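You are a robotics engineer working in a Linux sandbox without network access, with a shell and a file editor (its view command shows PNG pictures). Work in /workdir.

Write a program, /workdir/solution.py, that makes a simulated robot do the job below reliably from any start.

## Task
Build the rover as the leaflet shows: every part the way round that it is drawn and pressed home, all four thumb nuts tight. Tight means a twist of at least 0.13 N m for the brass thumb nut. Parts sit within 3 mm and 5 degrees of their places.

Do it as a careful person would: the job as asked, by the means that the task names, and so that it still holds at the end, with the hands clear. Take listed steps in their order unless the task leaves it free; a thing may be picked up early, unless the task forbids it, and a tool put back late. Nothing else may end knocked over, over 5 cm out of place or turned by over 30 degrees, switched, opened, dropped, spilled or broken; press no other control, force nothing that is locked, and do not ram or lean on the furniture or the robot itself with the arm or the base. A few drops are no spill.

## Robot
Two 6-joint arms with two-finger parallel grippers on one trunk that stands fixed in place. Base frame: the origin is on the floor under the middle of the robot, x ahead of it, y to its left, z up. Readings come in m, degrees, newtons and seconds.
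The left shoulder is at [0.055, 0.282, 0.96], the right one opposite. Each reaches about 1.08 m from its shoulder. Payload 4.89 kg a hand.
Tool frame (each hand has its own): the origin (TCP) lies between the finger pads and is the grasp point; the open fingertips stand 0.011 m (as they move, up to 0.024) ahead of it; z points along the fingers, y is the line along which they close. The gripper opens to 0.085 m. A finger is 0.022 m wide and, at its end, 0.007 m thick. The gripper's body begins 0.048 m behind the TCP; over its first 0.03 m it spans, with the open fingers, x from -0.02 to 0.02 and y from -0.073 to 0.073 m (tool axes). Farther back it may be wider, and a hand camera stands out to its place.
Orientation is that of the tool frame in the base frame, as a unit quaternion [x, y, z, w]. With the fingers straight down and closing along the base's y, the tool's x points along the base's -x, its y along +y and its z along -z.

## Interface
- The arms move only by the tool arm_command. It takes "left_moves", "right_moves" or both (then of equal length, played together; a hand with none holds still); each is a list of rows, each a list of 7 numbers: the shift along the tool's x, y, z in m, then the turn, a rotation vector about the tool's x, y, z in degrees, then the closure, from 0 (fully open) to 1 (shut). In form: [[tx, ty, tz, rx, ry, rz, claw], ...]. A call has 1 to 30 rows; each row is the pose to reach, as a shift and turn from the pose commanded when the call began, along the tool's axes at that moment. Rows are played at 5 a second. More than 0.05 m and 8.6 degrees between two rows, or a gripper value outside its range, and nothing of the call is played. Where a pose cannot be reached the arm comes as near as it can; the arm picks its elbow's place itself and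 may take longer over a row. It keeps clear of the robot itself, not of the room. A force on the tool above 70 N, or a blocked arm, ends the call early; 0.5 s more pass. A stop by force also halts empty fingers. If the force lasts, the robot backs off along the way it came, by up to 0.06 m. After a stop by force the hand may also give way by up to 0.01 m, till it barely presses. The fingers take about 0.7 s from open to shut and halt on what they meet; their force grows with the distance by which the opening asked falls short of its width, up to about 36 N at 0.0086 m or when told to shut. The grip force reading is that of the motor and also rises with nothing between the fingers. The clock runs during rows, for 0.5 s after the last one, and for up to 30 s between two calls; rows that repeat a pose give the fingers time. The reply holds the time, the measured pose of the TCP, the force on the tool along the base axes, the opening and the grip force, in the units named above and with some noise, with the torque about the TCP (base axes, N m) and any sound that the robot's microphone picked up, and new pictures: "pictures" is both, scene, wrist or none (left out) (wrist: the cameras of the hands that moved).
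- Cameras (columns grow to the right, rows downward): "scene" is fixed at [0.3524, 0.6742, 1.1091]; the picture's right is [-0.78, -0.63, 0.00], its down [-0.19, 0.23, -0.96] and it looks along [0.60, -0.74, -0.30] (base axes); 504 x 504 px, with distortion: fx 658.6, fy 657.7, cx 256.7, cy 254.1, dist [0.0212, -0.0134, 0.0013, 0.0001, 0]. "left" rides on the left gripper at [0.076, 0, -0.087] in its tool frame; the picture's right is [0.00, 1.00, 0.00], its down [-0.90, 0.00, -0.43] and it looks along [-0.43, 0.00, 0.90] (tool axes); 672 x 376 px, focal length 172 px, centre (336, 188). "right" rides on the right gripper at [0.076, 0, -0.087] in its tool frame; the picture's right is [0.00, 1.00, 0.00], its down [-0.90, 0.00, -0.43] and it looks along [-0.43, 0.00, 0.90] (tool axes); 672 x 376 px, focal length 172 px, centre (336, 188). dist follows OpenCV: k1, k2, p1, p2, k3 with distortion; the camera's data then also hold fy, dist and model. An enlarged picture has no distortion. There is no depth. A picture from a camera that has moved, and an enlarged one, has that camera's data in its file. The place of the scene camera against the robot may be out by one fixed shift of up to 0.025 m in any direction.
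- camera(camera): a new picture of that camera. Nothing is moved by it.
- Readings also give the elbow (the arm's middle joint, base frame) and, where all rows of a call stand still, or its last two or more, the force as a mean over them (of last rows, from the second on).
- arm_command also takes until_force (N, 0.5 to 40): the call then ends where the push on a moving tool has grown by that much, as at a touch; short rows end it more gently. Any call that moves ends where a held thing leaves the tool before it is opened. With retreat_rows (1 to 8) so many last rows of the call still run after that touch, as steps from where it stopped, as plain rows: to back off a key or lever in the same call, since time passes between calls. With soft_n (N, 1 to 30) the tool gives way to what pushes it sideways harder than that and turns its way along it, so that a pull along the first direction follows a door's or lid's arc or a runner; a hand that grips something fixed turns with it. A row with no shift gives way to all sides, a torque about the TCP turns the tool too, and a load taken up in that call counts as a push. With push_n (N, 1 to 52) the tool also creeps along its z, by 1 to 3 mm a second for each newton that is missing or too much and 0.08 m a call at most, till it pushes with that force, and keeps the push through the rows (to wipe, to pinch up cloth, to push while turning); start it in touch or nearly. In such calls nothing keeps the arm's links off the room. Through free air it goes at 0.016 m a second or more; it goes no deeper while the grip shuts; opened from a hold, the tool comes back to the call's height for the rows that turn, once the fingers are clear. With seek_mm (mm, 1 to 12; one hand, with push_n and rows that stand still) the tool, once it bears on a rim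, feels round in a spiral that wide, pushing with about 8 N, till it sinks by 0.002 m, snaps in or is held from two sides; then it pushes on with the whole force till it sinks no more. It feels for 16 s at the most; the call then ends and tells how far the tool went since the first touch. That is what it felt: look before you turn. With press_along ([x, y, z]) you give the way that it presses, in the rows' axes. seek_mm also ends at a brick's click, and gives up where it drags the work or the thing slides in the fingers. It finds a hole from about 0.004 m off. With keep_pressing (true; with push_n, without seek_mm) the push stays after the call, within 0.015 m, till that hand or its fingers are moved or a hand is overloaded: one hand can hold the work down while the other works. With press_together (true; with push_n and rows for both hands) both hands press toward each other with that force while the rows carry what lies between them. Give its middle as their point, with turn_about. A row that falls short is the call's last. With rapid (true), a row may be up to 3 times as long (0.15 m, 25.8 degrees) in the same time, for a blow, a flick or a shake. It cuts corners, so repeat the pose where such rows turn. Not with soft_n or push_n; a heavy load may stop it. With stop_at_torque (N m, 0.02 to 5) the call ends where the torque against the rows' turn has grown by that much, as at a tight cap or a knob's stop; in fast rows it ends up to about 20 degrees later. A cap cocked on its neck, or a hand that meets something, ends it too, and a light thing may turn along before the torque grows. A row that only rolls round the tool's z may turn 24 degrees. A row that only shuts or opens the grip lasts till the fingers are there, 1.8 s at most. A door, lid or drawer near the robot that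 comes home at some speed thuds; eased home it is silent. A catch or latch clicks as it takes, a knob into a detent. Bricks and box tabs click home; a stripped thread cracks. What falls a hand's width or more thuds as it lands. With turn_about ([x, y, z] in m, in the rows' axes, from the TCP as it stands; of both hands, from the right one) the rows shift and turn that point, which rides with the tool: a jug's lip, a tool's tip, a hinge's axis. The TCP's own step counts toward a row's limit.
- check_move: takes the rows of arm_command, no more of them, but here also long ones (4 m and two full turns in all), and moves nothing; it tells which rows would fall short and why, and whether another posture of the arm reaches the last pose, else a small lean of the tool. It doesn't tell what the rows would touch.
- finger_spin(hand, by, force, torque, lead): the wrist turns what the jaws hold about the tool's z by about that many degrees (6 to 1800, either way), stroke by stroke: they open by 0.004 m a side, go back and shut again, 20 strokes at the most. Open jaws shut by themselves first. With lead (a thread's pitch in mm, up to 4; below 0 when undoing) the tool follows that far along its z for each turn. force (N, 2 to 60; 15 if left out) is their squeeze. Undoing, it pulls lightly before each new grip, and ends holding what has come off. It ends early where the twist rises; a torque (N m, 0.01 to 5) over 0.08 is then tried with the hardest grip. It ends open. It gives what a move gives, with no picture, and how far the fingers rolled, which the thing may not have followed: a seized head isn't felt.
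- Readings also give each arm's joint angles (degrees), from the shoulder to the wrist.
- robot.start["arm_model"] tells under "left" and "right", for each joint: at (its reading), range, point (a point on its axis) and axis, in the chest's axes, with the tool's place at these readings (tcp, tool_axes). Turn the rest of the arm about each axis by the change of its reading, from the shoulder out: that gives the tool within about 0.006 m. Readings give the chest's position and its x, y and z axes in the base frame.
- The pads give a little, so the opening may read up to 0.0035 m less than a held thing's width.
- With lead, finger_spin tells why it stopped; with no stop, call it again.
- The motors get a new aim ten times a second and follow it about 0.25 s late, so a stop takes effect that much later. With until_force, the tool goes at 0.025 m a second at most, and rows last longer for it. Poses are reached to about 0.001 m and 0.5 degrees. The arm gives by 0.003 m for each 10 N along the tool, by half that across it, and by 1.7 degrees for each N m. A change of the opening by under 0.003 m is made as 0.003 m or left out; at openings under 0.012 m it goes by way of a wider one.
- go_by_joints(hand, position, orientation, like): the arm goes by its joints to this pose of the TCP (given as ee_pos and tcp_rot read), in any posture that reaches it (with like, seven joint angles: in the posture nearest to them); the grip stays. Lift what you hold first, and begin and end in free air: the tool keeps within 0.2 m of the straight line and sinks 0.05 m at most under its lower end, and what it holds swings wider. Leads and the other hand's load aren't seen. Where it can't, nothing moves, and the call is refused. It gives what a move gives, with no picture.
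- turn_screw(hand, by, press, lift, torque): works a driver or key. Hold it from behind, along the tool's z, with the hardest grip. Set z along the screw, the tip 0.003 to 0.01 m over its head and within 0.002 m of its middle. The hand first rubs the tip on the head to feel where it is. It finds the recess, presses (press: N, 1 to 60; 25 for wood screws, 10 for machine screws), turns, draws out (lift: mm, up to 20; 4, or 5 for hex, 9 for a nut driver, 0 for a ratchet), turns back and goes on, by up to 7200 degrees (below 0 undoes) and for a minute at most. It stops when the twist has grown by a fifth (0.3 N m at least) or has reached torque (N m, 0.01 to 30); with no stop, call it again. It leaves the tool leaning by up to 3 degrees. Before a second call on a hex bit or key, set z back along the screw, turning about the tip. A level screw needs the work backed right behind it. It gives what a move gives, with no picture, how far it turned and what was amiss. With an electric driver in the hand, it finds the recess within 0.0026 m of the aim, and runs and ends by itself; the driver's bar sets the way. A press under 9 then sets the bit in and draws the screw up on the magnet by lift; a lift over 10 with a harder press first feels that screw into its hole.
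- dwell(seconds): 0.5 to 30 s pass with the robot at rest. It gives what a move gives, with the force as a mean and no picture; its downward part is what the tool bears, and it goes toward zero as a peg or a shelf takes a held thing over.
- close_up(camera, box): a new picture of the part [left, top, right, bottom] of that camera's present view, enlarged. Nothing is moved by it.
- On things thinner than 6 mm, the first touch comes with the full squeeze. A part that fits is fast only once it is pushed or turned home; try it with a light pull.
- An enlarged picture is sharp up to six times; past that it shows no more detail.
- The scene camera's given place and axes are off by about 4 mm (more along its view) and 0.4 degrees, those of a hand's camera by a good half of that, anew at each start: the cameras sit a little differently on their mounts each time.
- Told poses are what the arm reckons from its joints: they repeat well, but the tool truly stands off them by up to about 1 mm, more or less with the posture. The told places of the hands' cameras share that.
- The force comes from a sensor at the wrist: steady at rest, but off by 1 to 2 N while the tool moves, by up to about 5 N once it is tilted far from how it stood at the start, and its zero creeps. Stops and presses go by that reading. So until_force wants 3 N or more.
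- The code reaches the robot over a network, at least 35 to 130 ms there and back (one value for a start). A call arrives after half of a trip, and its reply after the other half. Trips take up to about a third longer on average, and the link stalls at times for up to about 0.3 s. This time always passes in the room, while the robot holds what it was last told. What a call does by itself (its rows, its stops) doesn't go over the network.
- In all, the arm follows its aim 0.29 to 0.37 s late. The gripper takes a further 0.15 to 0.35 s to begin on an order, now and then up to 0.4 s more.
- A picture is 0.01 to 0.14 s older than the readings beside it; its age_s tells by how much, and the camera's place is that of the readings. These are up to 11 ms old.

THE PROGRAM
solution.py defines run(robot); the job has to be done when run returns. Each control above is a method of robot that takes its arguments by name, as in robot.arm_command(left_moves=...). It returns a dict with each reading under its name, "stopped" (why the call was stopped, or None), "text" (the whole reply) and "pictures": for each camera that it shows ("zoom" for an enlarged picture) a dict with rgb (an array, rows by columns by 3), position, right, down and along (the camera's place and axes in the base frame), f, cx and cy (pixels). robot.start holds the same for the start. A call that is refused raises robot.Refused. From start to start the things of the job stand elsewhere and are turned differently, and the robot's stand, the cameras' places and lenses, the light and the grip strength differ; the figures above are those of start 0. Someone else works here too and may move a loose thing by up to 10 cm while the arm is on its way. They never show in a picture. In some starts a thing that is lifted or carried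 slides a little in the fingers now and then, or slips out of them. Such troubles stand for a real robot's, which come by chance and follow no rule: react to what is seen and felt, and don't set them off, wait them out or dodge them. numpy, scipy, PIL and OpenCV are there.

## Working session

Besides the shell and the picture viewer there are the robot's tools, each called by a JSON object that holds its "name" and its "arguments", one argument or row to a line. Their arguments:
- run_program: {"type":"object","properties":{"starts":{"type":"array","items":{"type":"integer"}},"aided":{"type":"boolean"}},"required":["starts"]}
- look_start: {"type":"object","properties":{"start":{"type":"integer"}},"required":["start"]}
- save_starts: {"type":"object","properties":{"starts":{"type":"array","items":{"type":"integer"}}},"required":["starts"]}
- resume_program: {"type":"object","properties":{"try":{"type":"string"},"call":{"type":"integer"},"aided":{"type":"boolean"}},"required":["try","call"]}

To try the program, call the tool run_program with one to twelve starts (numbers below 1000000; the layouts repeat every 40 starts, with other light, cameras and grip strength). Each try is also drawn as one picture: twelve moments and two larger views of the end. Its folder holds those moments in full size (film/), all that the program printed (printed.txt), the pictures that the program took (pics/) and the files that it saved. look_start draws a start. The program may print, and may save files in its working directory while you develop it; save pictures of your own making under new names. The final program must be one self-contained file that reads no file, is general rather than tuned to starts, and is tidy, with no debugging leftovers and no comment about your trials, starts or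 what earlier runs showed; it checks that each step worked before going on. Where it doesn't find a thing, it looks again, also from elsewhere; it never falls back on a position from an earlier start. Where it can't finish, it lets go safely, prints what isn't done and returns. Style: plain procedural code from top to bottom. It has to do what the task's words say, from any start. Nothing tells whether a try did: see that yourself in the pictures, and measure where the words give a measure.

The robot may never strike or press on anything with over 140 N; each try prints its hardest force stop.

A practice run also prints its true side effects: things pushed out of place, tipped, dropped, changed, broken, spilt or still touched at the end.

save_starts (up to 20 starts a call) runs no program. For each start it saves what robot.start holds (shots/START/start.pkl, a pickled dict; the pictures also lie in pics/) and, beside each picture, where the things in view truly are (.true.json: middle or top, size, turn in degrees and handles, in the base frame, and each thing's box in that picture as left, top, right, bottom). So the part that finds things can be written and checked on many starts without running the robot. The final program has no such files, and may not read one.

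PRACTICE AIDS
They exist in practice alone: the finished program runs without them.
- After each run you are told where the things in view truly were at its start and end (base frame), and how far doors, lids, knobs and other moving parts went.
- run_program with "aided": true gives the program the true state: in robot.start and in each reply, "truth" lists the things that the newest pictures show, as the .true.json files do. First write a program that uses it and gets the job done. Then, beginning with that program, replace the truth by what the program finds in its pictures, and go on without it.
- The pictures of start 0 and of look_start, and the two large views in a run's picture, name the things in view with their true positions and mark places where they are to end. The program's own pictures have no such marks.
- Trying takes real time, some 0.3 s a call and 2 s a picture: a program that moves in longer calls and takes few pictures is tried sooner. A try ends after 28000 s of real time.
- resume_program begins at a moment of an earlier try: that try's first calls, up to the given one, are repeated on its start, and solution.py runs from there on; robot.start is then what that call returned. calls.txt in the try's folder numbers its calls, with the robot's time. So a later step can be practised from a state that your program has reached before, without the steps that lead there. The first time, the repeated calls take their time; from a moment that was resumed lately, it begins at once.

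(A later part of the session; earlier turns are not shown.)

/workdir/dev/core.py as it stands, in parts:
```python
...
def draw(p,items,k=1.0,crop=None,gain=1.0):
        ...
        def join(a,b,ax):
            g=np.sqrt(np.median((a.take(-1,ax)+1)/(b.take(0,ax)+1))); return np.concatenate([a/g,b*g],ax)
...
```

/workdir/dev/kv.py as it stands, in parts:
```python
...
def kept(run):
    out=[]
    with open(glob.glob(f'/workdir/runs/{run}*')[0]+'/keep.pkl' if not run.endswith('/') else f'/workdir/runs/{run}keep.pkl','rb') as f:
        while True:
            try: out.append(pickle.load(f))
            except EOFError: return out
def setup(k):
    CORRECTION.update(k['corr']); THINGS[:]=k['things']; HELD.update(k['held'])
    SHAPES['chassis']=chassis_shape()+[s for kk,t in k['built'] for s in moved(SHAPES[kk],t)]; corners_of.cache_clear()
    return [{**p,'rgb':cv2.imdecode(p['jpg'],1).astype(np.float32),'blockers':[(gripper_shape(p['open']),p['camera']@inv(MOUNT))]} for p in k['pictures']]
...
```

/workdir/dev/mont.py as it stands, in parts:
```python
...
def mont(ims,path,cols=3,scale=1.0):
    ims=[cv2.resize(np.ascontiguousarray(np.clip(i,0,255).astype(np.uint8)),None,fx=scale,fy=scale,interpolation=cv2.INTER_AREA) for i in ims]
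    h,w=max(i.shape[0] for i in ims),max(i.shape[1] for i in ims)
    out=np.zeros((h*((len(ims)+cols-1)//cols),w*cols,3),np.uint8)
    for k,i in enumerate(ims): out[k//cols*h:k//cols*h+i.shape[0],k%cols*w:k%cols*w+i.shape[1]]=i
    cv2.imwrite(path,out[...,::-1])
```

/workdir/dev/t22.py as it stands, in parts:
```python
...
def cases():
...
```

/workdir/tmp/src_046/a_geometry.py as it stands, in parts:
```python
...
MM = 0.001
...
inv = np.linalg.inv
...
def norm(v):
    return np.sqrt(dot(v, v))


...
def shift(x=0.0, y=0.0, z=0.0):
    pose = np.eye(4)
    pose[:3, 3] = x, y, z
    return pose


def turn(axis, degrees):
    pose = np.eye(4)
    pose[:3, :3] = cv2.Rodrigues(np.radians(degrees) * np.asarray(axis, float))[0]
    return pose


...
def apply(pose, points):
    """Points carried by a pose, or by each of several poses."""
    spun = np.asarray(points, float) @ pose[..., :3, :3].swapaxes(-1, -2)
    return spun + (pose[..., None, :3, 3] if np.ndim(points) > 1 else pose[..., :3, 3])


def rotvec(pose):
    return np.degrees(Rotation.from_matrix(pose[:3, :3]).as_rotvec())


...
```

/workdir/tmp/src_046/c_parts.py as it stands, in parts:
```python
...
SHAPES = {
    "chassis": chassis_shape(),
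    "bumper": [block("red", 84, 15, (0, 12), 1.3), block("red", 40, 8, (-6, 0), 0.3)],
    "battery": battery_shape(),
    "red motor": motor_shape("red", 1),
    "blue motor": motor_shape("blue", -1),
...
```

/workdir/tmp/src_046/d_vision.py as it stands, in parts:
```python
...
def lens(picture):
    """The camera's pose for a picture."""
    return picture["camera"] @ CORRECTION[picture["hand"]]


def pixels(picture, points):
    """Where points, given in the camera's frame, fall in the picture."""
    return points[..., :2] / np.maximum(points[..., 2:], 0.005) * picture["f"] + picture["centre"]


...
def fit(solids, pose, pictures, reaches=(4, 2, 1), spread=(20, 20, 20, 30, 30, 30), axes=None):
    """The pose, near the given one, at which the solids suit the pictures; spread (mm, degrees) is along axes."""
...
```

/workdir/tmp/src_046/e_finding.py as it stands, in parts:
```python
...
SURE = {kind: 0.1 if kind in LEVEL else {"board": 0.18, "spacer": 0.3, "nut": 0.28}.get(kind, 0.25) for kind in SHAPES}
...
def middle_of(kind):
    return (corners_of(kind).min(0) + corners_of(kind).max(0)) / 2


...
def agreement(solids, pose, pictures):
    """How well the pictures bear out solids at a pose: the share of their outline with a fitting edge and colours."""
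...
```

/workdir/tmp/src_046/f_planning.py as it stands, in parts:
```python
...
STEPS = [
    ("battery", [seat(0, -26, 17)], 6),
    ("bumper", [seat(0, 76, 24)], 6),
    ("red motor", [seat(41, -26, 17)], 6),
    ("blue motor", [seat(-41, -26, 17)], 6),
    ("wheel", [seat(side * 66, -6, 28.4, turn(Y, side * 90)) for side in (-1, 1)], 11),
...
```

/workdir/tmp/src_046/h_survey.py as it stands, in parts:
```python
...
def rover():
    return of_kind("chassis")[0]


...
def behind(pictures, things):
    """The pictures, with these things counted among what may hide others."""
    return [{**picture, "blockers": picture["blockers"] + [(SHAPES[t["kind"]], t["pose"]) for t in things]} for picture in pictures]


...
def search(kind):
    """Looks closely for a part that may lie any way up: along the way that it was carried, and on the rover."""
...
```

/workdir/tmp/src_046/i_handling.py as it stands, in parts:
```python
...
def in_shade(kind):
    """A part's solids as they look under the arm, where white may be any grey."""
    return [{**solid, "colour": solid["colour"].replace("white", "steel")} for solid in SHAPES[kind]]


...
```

View /workdir/tmp/a.png

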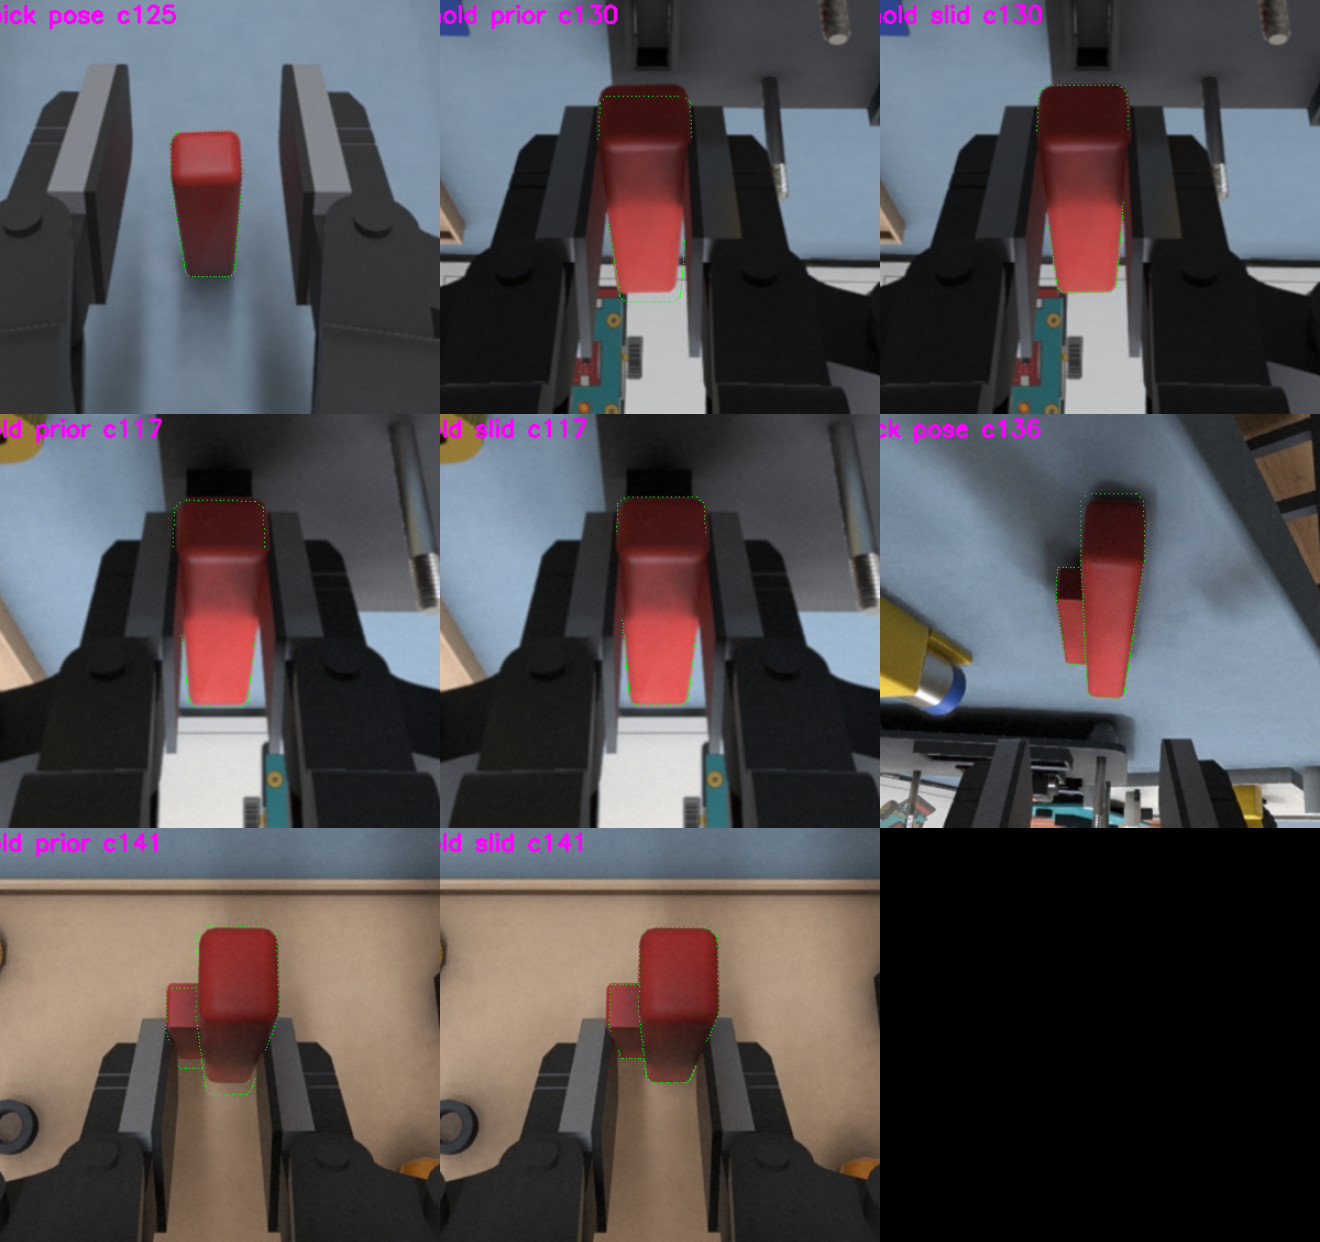

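```bash
cd /workdir && python - <<'EOF'
import glob,re
for f in sorted(glob.glob('/workdir/runs/0[34]*/log.txt')):
    for l in open(f):
        m=re.search(r'plan \w+ \S+ (\S+) tilts \[(.*?)\]',l)
        if m: plan=m.group(2).replace(', ','>')
        m=re.search(r'c(\d+) hold (.*?) \[(.*?)\] \[(.*?)\] (\S+) slid \[(.*?)\] \[(.*?)\] (\S+)',l)
        if m:
            a,b=float(m.group(5)),float(m.group(8))
            d=[float(v) for v in m.group(6).split()]; r=[float(v) for v in m.group(7).split()]
            if b>1.1*a+0.02 and m.group(2) not in('lamp',): print(f.split('/')[-2][9:],m.group(2)[:5],plan,a,b,'(%.1f %.1f r%.0f)'%(d[0],d[2],r[2]),end=' | ')
EOF
grep -n "def hand_change" -A6 dev/*.py | head -12; cat dev/build.py | head -60; cat dev/x10.py
```

```text
65 nut 28>45 0.53 0.65 (-1.7 2.5 r7) | 65 senso 45>45 0.52 0.66 (-1.2 2.7 r2) | 67 nut 15>15 0.54 0.63 (-2.5 3.6 r-1) | 73 space 3>0 0.41 0.48 (0.5 -1.8 r-3) | 105 nut 45>45 0.49 0.6 (0.9 -0.2 r8) | 75 space 0>0 0.39 0.45 (1.7 -2.6 r-1) | 57 space 18>15 0.15 0.52 (2.6 0.4 r24) | 57 space 18>15 0.32 0.49 (-2.5 0.9 r9) | 58 senso 45>45 0.56 0.65 (-0.4 1.4 r2) | 66 senso 45>45 0.32 0.39 (-3.0 3.1 r-4) | 187 wheel 0>0 0.36 0.65 (-0.4 3.9 r-4) | 76 wheel 0>0 0.42 0.62 (0.3 -2.9 r1) | 43 bumpe 0>0 0.61 0.82 (-0.3 3.1 r-1) | 43 deck 0>0 0.31 0.58 (0.1 3.9 r1) | 43 nut 45>45 0.55 0.63 (-3.6 9.2 r12) | 51 bumpe 0>0 0.48 0.75 (8.5 2.3 r1) | 51 space 0>0 0.26 0.32 (0.7 -1.7 r-1) | 64 board 0>0 0.39 0.47 (-0.2 4.5 r-1) | 51 bumpe 60>30 0.49 0.77 (8.4 2.5 r1) | 42 deck 0>0 0.25 0.59 (-0.0 6.5 r1) | 48 deck 6>0 0.25 0.51 (-0.2 3.8 r-1) | 48 senso 60>30 0.46 0.57 (-1.2 1.6 r-1) | 56 wheel 0>0 0.53 0.64 (0.2 2.0 r3) | 56 senso 54>45 0.57 0.65 (-0.7 2.0 r2) | 61 senso 45>45 0.46 0.58 (-1.2 2.7 r2) | 62 bumpe 46>45 0.42 0.65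 (-0.6 4.0 r2) | 62 senso 45>45 0.54 0.65 (-1.0 2.0 r2) | 111 senso 46>45 0.51 0.62 (-1.2 2.2 r1) | 112 bumpe 60>30 0.34 0.78 (0.0 3.4 r-0) | 114 bumpe 45>45 0.67 0.79 (0.0 2.4 r1) | 114 nut 0>0 0.5 0.6 (-0.8 -1.9 r-2) | 92 bumpe 60>30 0.67 0.76 (-1.3 2.7 r-1) | 98 nut 0>0 0.46 0.53 (-0.0 2.7 r-0) | dev/wrap.py:9:def hand_change(g,pose,load):
dev/wrap.py-10-    a=inv(g)@pose; return placed(a@inv(load['expected']),(a-load['expected'])[:3,3])
dev/wrap.py-11-def note(*a):
dev/wrap.py-12-    print('%4.0f c%d'%(NOW.get('t',0),DEV['calls']),*a,file=DEV['log'],flush=True)
dev/wrap.py-13-def keep(tag,kind,pictures,pose,**kw):
dev/wrap.py-14-    small=[{**{k:v for k,v in p.items() if k not in('rgb','blockers')},'jpg':cv2.imencode('.png',np.clip(p['rgb'],0,255).astype(np.uint8))[1],'open':round(opening(p['hand']))} for p in pictures]
dev/wrap.py-15-    with open('keep.pkl','ab') as f: pickle.dump(dict(tag=tag,kind=kind,pictures=small,pose=pose,call=DEV['calls'],built=list(BUILT),things=[dict(t) for t in THINGS],held={h:dict(v) if v else None for h,v in HELD.items()},corr=dict(CORRECTION),**kw),f)
"""build.py final | dev [state.pkl [experiment.py]]"""
import sys,glob,base64,re
src=''.join(open(f).read() for f in sorted(glob.glob('/workdir/src/*.py')))
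if sys.argv[1]=='final':
    src=''.join(l for l in src.splitlines(True) if not l.rstrip().endswith('#D'))
else:
    st=sys.argv[2] if len(sys.argv)>2 and sys.argv[2]!='-' else None
    src+='\nSTATE=%r\nCALLS0=%d\n'%(base64.b64encode(open(st,'rb').read()).decode() if st else '',int(re.search(r'state_(\d+)',st).group(1)) if st else 0)
    src+='RESYNC=%r\n'%(sys.argv[1]=='sync')+open('/workdir/dev/wrap.py').read()
    if len(sys.argv)>3: src+='\n'+open(sys.argv[3]).read()
compile(src,'solution.py','exec')
open('/workdir/solution.py','w').write(src)
def experiment(hand,goal,seat,depth):
    try:
        fit_part(hand,goal,seat,depth); note('fitted at once'); return
    except Trouble as t: note('TROUBLE',t)
    def step(f,*a): 
        if not f: take_stock()
        return add_part(f+1,*a)
    real_persist(step,*STEPS[1])
    travel()
```

```bash
cd /workdir/dev && cat wrap.py | sed -n 16,80p; cat > t59.py <<'EOF'
from off import *
import re
for f in sorted(glob.glob('/workdir/runs/04[0146]*/log.txt')):
    calls=[]
    for l in open(f):
        m=re.search(r'c(\d+) hold (.*?) \[(.*?)\] \[(.*?)\] (\S+) slid \[(.*?)\] \[(.*?)\] (\S+)',l)
        if m and float(m.group(8))>1.1*float(m.group(5))+0.02: calls.append(int(m.group(1)))
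    if not calls: continue
    r=f.split('/')[-2]
    for k in kept(r+'/'):
        if k['tag']=='hold' and k['call'] in calls:
            P=setup(k); g=k['tool']; kind=k['kind']; S=in_shade(kind); ex=inv(g)@k['prior']
            if kind!='chassis' and k['held'] and len(k['built'])>=0: P=behind(P,[rover()])
            sc=agreement(S,k['pose'],P); o='%s %s %.2f'%(r[9:],kind[:5],sc)
            def d(p): a=inv(g)@p; t=(a-ex)[:3,3]/MM; return '%.2f(%.1f %.1f r%.0f)'%(agreement(S,p,P),t[0],t[2],rotvec(a@inv(ex))[1])
            o+=' old'+d(k['slid'])
            for sx in (0.3,):
                st=[g@shift(0,0,drop)@turn(Y,tip)@ex for drop in (0,0.004,0.008) for tip in (0,-12,12)]
                p=max((fit(S,s,P,(5,3,1.5,1),(sx,1.5,4,0.4,12,0.4),g) for s in st),key=lambda p:agreement(S,p,P))
                o+=' new'+d(p)+('*' if agreement(S,p,P)>max(1.1*sc+0.02,SURE[kind]) else '')
            print(o)
EOF
time python t59.py
```

```text
def mark(name,**kw):
    if RESYNC:
        for h in HANDS:
            if norm((tool(h)-PARKING[h])[:3,3])>0.03 and name!='trouble': ask('go_by_joints',hand=h,position=list(NOW[h+'_ee_pos']),orientation=list(NOW[h+'_tcp_rot']),like=list(NOW[h+'_joint angles']))
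    state=dict(things=THINGS,built=BUILT,claw=CLAW,held=HELD,gains=GAINS,white=WHITE,corr=CORRECTION,extra=kw,bench=BENCH,lost=NOW.get('lost between'))
    pickle.dump(state,open('state_%d.pkl'%DEV['calls'],'wb')); note('=== MARK',name,'cpu %.0f real %.0f'%(time.process_time(),time.time()-DEV['t0']))
class Spy:
    def __init__(s,r): s.r=r; s.start=r.start; s.Refused=r.Refused
    def __getattr__(s,n):
        def call(**k):
            try: o=getattr(s.r,n)(**k)
            except Exception as e: note('REFUSED',n,e); raise
            DEV['calls']+=1
            if n not in('close_up','check_move','camera'):
                hs=[h for h in HANDS if h+'_moves' in k or k.get('hand')==h]
                extra=[l for l in o['text'].split('\n') if l and not l.startswith(('t:','left_','right_','chest','left joints','right joints'))]
                if n=='go_by_joints': return o
                if extra or o['stopped'] or n!='arm_command' or len(k)>len(hs)+1+('rapid' in k)+('turn_about' in k):
                    print('%4.0f c%d   >'%(o['t'],DEV['calls']),n[:6].replace('arm_co',''),{a:(len(b) if 'moves' in a else np.round(b,2).tolist() if a=='press_along' else b) for a,b in k.items() if a not in('pictures','turn_about','press_along')},*['F%s T%s o%.1f'%(o[h+'_wrist_force'],o[h+'_torque'],o[h+'_opening']*1e3) for h in hs],re.sub(r'; the commanded pose[^|]*| \((left|right) hand\)|: the (force on the tool changed by as much as was|torque grew by the amount) asked','',' | '.join(extra)),file=DEV['log'],flush=True)
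            return o
        return call
real_run=run
real_persist=persist
def persist(step,*a):
    if step is get_bearings and THINGS or step is place_chassis and (BUILT or rover().get('placed')): return
    real_persist(step,*a)
    if step is place_chassis: rover()['placed']=True
    mark(a[0].split()[0] if a else step.__name__)
def run(robot):
    extra={}
    if STATE:
        s=pickle.loads(base64.b64decode(STATE)); THINGS[:]=s['things']; CLAW.update(s['claw']); HELD.update(s['held']); GAINS.update(s['gains']); WHITE.update(s.get('white',{})); CORRECTION.update(s['corr']); extra=s['extra']; BENCH.update(s['bench'])
        if s['lost'] is not None: NOW['lost between']=s['lost']
        for k,t in s['built']: add_to_rover(k,t)
    try:
        if 'experiment' in globals():
            NOW.update(robot.start,robot=Spy(robot),leaflet=ground_of(of_kind('leaflet'))); experiment(**extra)
        else: real_run(Spy(robot))
    except Exception:
        note(traceback.format_exc()); print(traceback.format_exc()[-300:])
    note('END cpu %.0f real %.0f'%(time.process_time(),time.time()-DEV['t0']))
187 wheel 0.36 old0.65(-0.4 3.9 r-4) new0.65(-0.3 3.8 r-4)*
76 wheel 0.42 old0.61(0.3 -2.9 r1) new0.61(0.2 -2.8 r1)*
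43 bumpe 0.61 old0.82(-0.3 3.1 r-1) new0.82(-0.1 2.7 r-0)*
43 deck 0.31 old0.58(0.1 3.9 r1) new0.57(0.1 3.8 r1)*
43 nut 0.55 old0.63(-3.6 9.2 r12) new0.56(0.1 -0.4 r-0)
51 bumpe 0.47 old0.75(8.5 2.3 r1) new0.73(6.0 3.4 r4)*
51 space 0.24 old0.30(0.7 -1.7 r-1) new0.28(0.0 -0.7 r-1)
51 lamp 0.35 old0.43(-0.1 1.0 r2) new0.44(-0.1 1.0 r2)*
64 board 0.39 old0.47(-0.2 4.5 r-1) new0.48(-0.2 4.5 r-1)*
42 deck 0.25 old0.59(-0.0 6.5 r1) new0.59(-0.0 6.4 r1)*
48 deck 0.25 old0.51(-0.2 3.8 r-1) new0.51(-0.2 3.7 r-1)*
48 senso 0.46 old0.57(-1.2 1.6 r-1) new0.49(0.2 4.2 r16)
56 wheel 0.52 old0.63(0.2 2.0 r3) new0.63(0.1 2.0 r3)*
56 senso 0.57 old0.65(-0.7 2.0 r3) new0.65(-0.4 1.6 r2)*
61 senso 0.46 old0.58(-1.2 2.7 r2) new0.51(-0.4 1.4 r-0)
62 bumpe 0.42 old0.65(-0.6 4.0 r2) new0.65(-0.1 3.2 r2)*
62 senso 0.55 old0.65(-1.0 2.0 r2) new0.56(-0.3 0.7 r-1)
106 lamp 0.47 old0.54(0.2 0.5 r2) new0.55(0.0 0.6 r1)*
111 senso 0.51 old0.62(-1.2 2.2 r1) new0.53(-0.3 0.5 r-2)
112 bumpe 0.34 old0.78(0.0 3.4 r-0) new0.78(0.0 3.4 r-0)*
113 lamp 0.24 old0.29(-0.4 0.6 r1) new0.39(5.7 -4.2 r10)*
113 lamp 0.21 old0.26(-0.6 1.3 r2) new0.26(-0.1 0.6 r2)*
114 bumpe 0.67 old0.79(0.0 2.4 r1) new0.79(-0.0 2.4 r1)*
114 nut 0.50 old0.60(-0.8 -1.9 r-2) new0.59(-0.2 -2.6 r-1)*
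92 bumpe 0.67 old0.76(-1.3 2.7 r-1) new0.74(-0.1 1.2 r-0)
92 lamp 0.19 old0.24(-1.2 3.1 r3) new0.23(-0.3 1.9 r3)
95 lamp 0.15 old0.19(-7.0 2.7 r-7) new0.19(-5.7 1.2 r-7)
95 lamp 0.25 old0.33(-1.2 -1.4 r-6) new0.32(5.6 2.0 r15)*
98 nut 0.46 old0.53(-0.0 2.7 r-0) new0.53(0.0 2.6 r0)*
real	0m11.881s
user	0m10.736s
sys	0m0.859s
```

```bash
cd /workdir/dev && cat > t60.py <<'EOF'
from off import *
import re
res={}
for f in sorted(glob.glob('/workdir/runs/04[0146]*/log.txt')):
    L=open(f).read().split('\n'); r=f.split('/')[-2]; cases={}
    for i,l in enumerate(L):
        m=re.search(r'c(\d+) hold (lamp|sensor|bumper) ',l)
        if m and 'lined up' in L[i+2]:
            w=[x for x in L[i+2:i+8] if 'went in' in x][0]
            cases[int(m.group(1))]=(float(re.search(r'went in \[.*?(\S+) *\] ',w).group(1)),[int(re.search(r'c(\d+) hold',x).group(1)) for x in L[i-3:i] if ' hold ' in x])
    K=[k for k in kept(r+'/') if k['tag']=='hold']; by={k['call']:k for k in K}
    for c,(went,prev) in cases.items():
        k=by[c]; kind=k['kind']; P=setup(k); P=behind(P,[rover()]); g=k['tool']; S=in_shade(kind)
        k0=by[prev[0]] if prev else k; ex=inv(k0['tool'])@k0['prior']
        used=k['slid'] if agreement(S,k['slid'],P)>1.1*agreement(S,k['pose'],P)+0.02 else k['pose']
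        base=fit(S,g@ex,P,(3,2,1.2,0.7),(0.5,1.5,0.2,0.4,0.8,0.4),g); sc=agreement(S,base,P)
        tips=(0,) if kind=='lamp' else (0,-12,12)
        st=[g@shift(0,0,drop)@turn(Y,tip)@ex for drop in (0,0.004,0.008) for tip in tips]
        p=max((fit(S,s,P,(5,3,1.5,1) if kind!='lamp' else (3,1.5,1),(0.3,1.5,4,0.4,12 if kind!='lamp' else 4,0.4),g) for s in st),key=lambda p:agreement(S,p,P))
        acc=agreement(S,p,P)>max(1.1*sc+0.02,SURE[kind]); new=p if acc else base
        lat=norm((new-used)[:2,3])/MM
        if lat>0.5 or went>(2 if kind=='bumper' else 3): res.setdefault(kind,[]).append('%s went%.1f lat%.1f %s%.2f/%.2f'%(r[9:],went,lat,'*' if acc else '',sc,agreement(S,p,P)))
for k,v in res.items(): print(k,' | '.join(v))
EOF
time python t60.py
```

```text
bumper 51 went1.1 lat2.6 *0.54/0.65 | 62 went2.6 lat0.0 0.81/0.82 | 69 went2.4 lat0.0 0.74/0.75 | 106 went2.6 lat0.0 0.81/0.81 | 112 went2.2 lat0.2 *0.34/0.73 | 92 went2.7 lat2.6 0.67/0.74
lamp 44 went5.9 lat0.0 0.54/0.54 | 62 went4.9 lat0.0 0.44/0.50 | 106 went0.8 lat1.0 0.44/0.49 | 113 went-0.8 lat0.6 0.20/0.25 | 115 went0.6 lat1.5 0.26/0.27 | 92 went3.6 lat1.6 0.19/0.23 | 94 went6.7 lat0.0 0.44/0.49 | 95 went3.9 lat1.3 0.20/0.22 | 95 went5.0 lat1.8 0.21/0.21
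sensor 48 went5.1 lat1.7 0.45/0.49 | 56 went5.8 lat0.5 *0.57/0.65 | 60 went5.9 lat0.0 0.41/0.42 | 61 went6.1 lat2.7 0.49/0.51 | 62 went5.8 lat1.9 0.55/0.56 | 111 went1.4 lat2.3 0.52/0.53 | 95 went5.8 lat0.0 0.59/0.54
real	0m33.741s
user	0m32.028s
sys	0m1.385s
```

```bash
cd /workdir/dev && cat > t61.py <<'EOF'
from off import *
import re
print('catches',[ (lambda t:len(re.findall('snap',t))-len(re.findall('pop',t)))(' '.join(re.findall('heard:[^|\n]*',open(f).read()))) for f in sorted(glob.glob('/workdir/runs/04[0146]*/log.txt'))])
res={}
for f in sorted(glob.glob('/workdir/runs/04[146]*/log.txt')):
    L=open(f).read().split('\n'); r=f.split('/')[-2]
    calls=[int(re.search(r'c(\d+)',l).group(1)) for i,l in enumerate(L[:-3]) if ' rover [' in l and "'push_n': 42" in L[i+2]]
    for k in kept(r+'/'):
        if k['tag']=='rover' and k['call'] in calls:
            P=setup(k); part=k['others'][0]; kind=part['kind']; seat=inv(k['prior'])@part['pose']; rover()['pose']=k['pose']
            home=k['pose']@seat; PP=behind(P,[rover()]); S=in_shade(kind)
            p=fit(S,home,PP,(4,2,1),(2,2,4,3,3,1),home)
            res.setdefault(kind,[]).append((round(agreement(S,p,PP),2),r[9:],round(norm((inv(home)@p)[:2,3])/MM,1),round((inv(home)@p)[2,3]/MM,1)))
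for k,v in res.items(): print(k,len(v),' '.join('%.2f:%s(%.1f,%.1f)'%e for e in sorted(v)[:9]))
EOF
time python t61.py
```

```text
catches [8, 5, 8, 8, 8, 8, 7, 8, 8, 8, 8, 0, 8, 8, 8, 8, 8, 8, 8, 8, 8, 8, 8, 8, 8, 8, 0, 8, 8, 8, 8, 8, 8, 8, 7, 8]
battery 32 0.54:106(0.4,1.3) 0.55:50(0.4,0.8) 0.56:62(0.6,1.0) 0.59:46(0.8,1.5) 0.59:79(0.1,1.4) 0.60:111(0.6,-0.2) 0.60:61(0.5,0.1) 0.61:51(0.2,0.1) 0.62:115(0.4,0.3)
bumper 37 0.04:112(0.5,-2.6) 0.04:112(0.6,-1.9) 0.05:112(0.5,-2.1) 0.65:51(2.1,2.0) 0.72:111(0.6,-0.0) 0.72:53(0.4,-0.3) 0.73:51(1.9,1.3) 0.74:113(0.4,-0.7) 0.74:131(0.6,-0.8)
sensor 30 0.45:60(0.4,1.0) 0.47:111(0.3,1.4) 0.47:68(0.5,1.1) 0.48:62(0.3,1.4) 0.49:45(0.3,0.6) 0.49:49(0.2,0.5) 0.49:51(0.4,0.7) 0.49:92(0.2,0.8) 0.50:131(0.5,0.4)
lamp 5 0.04:95(0.9,-1.3) 0.05:95(0.5,-1.6) 0.15:45(1.3,-0.4) 0.17:59(1.1,-0.6) 0.20:131(0.3,-0.2)
red motor 3 0.74:64(0.3,1.2) 0.75:45(0.2,1.0) 0.81:69(0.3,1.6)
blue motor 1 0.74:113(0.1,1.0)
real	0m6.410s
user	0m4.536s
sys	0m1.233s
```

```bash
cd /workdir/dev && cat > t62.py <<'EOF'
from off import *
import re
res={}
for f in sorted(glob.glob('/workdir/runs/04[146]*/log.txt')):
    L=open(f).read().split('\n'); r=f.split('/')[-2]
    calls=[int(re.search(r'c(\d+)',L[i+1]).group(1)) for i,l in enumerate(L[:-3]) if (' pressed [' in l or 'nut started' in l) and ' rover [' in L[i+1]]
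    for k in kept(r+'/'):
        if k['tag']=='rover' and k['call'] in calls and k['others']:
            P=setup(k); part=k['others'][0]; kind=part['kind']; seat=inv(k['prior'])@part['pose']; rover()['pose']=k['pose']
            home=k['pose']@seat; PP=behind(P,[rover()]); S=in_shade(kind)
            p=fit(S,home,PP,(4,2,1),(2,2,4,3,3,1),home)
            res.setdefault(kind,[]).append((round(agreement(S,p,PP),2),r[9:],round(norm((inv(home)@p)[:2,3])/MM,1),round((inv(home)@p)[2,3]/MM,1)))
for k,v in res.items(): print(k,len(v),' '.join('%.2f:%s(%.1f,%.1f)'%e for e in sorted(v)[:6]))
EOF
time python t62.py
```

```text
bumper 33 0.06:112(2.2,-1.9) 0.66:51(2.6,4.0) 0.75:115(2.2,0.9) 0.77:53(0.2,1.7) 0.78:113(1.0,0.4) 0.78:49(0.8,0.7)
red motor 27 0.74:111(1.0,1.4) 0.75:51(0.2,0.5) 0.75:53(0.2,0.1) 0.76:106(0.1,-0.1) 0.76:131(0.3,0.8) 0.76:46(0.0,0.1)
blue motor 29 0.74:106(0.1,-0.1) 0.74:62(0.2,0.4) 0.75:111(0.9,1.2) 0.75:114(0.8,-0.9) 0.76:115(0.4,1.0) 0.76:42(0.6,-0.2)
spacer 120 0.35:53(0.8,0.3) 0.36:113(1.1,1.4) 0.39:43(0.6,1.0) 0.39:45(0.9,0.9) 0.39:46(1.2,0.7) 0.40:106(0.1,0.6)
deck 30 0.54:53(0.1,-0.0) 0.55:48(0.7,-0.3) 0.55:50(0.6,-0.3) 0.55:61(0.4,-0.2) 0.56:111(0.8,-0.1) 0.56:94(0.6,-0.5)
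nut 120 0.41:111(0.5,3.2) 0.41:111(0.5,3.9) 0.43:111(0.4,3.4) 0.43:114(0.1,3.4) 0.43:115(0.3,3.1) 0.43:92(0.7,3.3)
board 30 0.41:111(1.5,2.4) 0.44:114(0.1,0.3) 0.45:95(0.7,0.7) 0.46:106(0.8,0.6) 0.46:60(0.2,0.6) 0.46:92(0.6,1.4)
sensor 30 0.36:131(0.7,1.6) 0.38:115(0.1,1.1) 0.38:94(0.6,1.2) 0.40:43(0.5,2.1) 0.40:53(0.4,1.5) 0.41:42(0.6,2.2)
lamp 26 0.10:61(0.1,-1.3) 0.15:113(0.3,-1.0) 0.16:98(0.3,-1.9) 0.17:114(0.6,-1.7) 0.17:69(0.9,-1.9) 0.18:133(0.2,-1.7)
real	0m19.382s
user	0m18.337s
sys	0m0.816s
```

```bash
cd /workdir/dev && python - <<'EOF'
from kv import *
ims=[]
for run,tags in (('044_start61/',('seated','examine')),('046_start113/',('seated','hold')),('046_start98/',('seated','examine'))):
  ks=[k for k in kept(run) if k['kind']=='lamp' and k['tag'] in tags]
  for tag in tags:
    k=[k for k in ks if k['tag']==tag][-1]
    p=setup(k)[0]
    c=pixels(p,apply(inv(lens(p))@k['pose'],middle_of('lamp'))); s=p['f']*0.02/apply(inv(lens(p))@k['pose'],middle_of('lamp'))[2]
    z=150/s
    M=np.array([[z,0,150-z*c[0]],[0,z,150-z*c[1]]])
    q={**p,'rgb':cv2.warpAffine(p['rgb'],M,(300,300),flags=cv2.INTER_CUBIC),'f':p['f']*z,'centre':(p['centre']-c)*z+150}
    ims+= [draw(q,[]).copy(),draw(q,[(SHAPES['lamp'],k['pose'])]).copy()]
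mont(ims,'/workdir/tmp/a.png',4,1.2)
EOF
```

```text
(no output)
```

View /workdir/tmp/a.png

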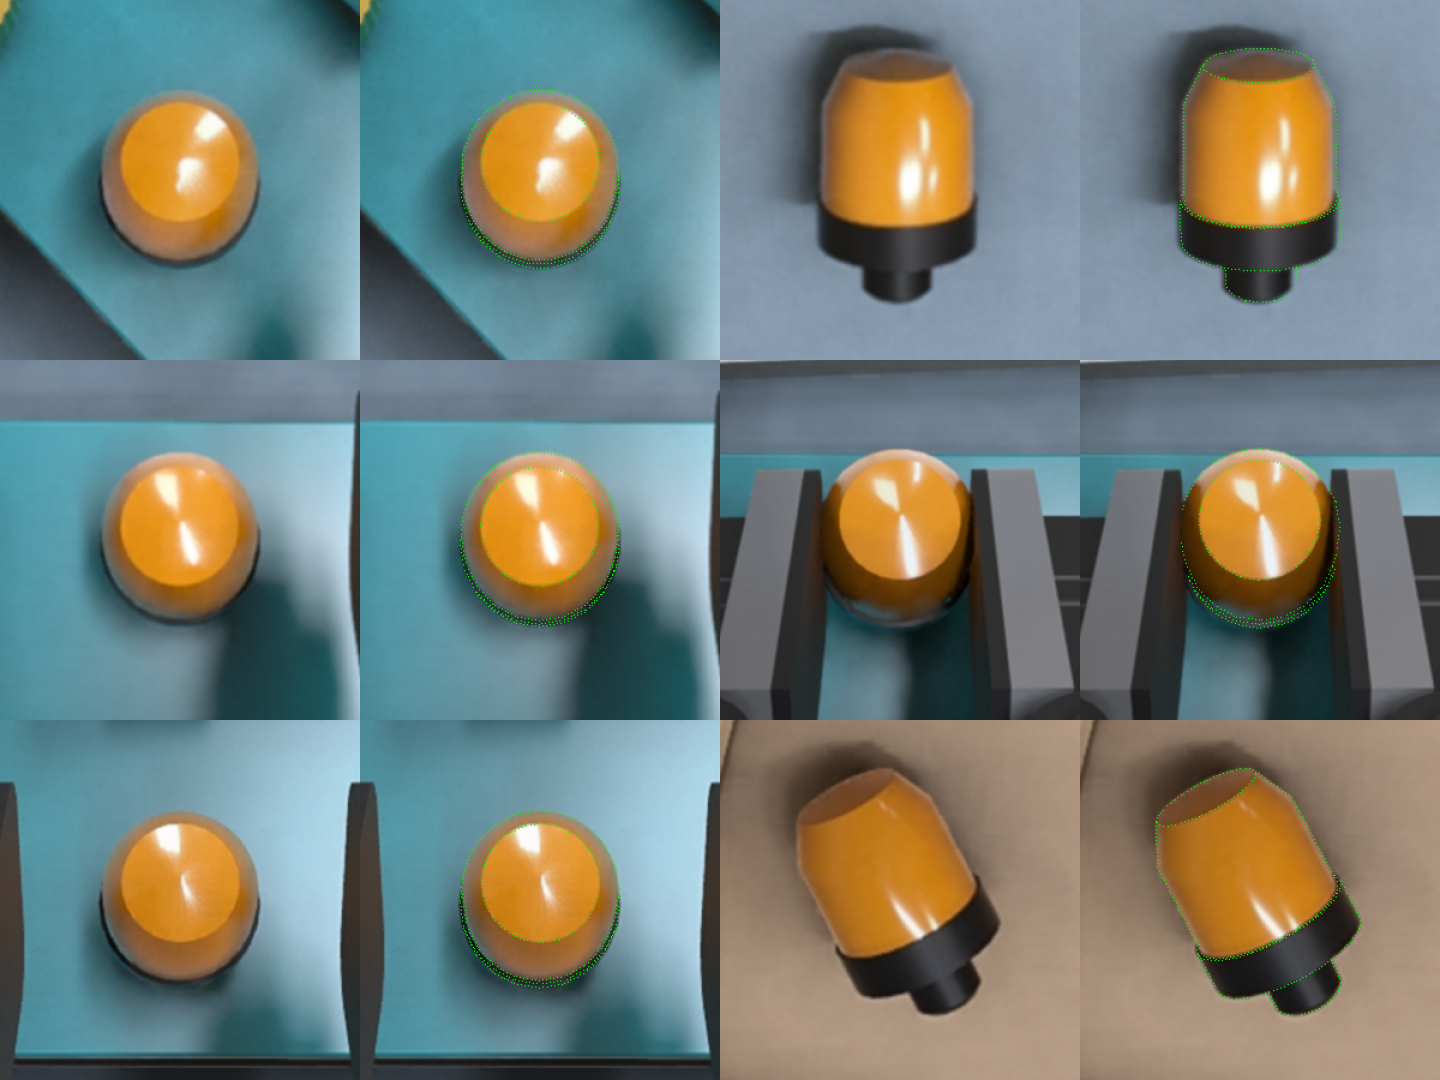

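```bash
cd /workdir/dev && cat > t63.py <<'EOF'
from off import *
import re
S0=in_shade('lamp'); S1=[{**s,'colour':s['colour'].replace('amber','steel')} for s in S0]
o=[];h=[]
for f in sorted(glob.glob('/workdir/runs/04[146]*/log.txt')):
    r=f.split('/')[-2]
    for k in kept(r+'/'):
        if k['tag']=='rover' and k['others'] and k['others'][0]['kind']=='lamp' and not any(k['held'].values()):
            P=setup(k); seat=STEPS[-1][1][0]; rover()['pose']=k['pose']; home=k['pose']@seat; PP=behind(P,[rover()])
            o.append((*[round(agreement(S,fit(S,home,PP,(3,1.5,1),(1,1,3,2,2,.5),home),PP),2) for S in (S0,S1)],r[9:],k['call']))
        if k['tag']=='hold' and k['kind']=='lamp':
            P=setup(k); g=k['tool']
            h.append((*[round(agreement(S,fit(S,k['prior'],P,(3,2,1.2,0.7),(0.5,1.5,0.2,0.4,0.8,0.4),g),P),2) for S in (S0,S1)],r[9:],k['call']))
print(' '.join('%.2f/%.2f:%s@%d'%e for e in sorted(o)[:12]))
print(' '.join('%.2f/%.2f:%s@%d'%e for e in sorted(h)[:12]))
EOF
time python t63.py
```

```text
0.03/0.09:95@715 0.04/0.09:95@699 0.05/0.13:95@707 0.10/0.13:61@685 0.13/0.13:45@643 0.14/0.13:45@639 0.15/0.16:69@690 0.15/0.18:113@775 0.16/0.15:59@673 0.16/0.17:95@776 0.16/0.18:98@616 0.17/0.16:59@677
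0.15/0.17:114@599 0.15/0.17:95@686 0.17/0.19:42@744 0.19/0.21:92@758 0.20/0.20:69@683 0.20/0.23:113@768 0.22/0.25:60@748 0.22/0.27:42@741 0.24/0.24:42@798 0.24/0.25:61@678 0.24/0.26:113@765 0.24/0.27:133@612
real	0m8.671s
user	0m7.922s
sys	0m0.630s
```

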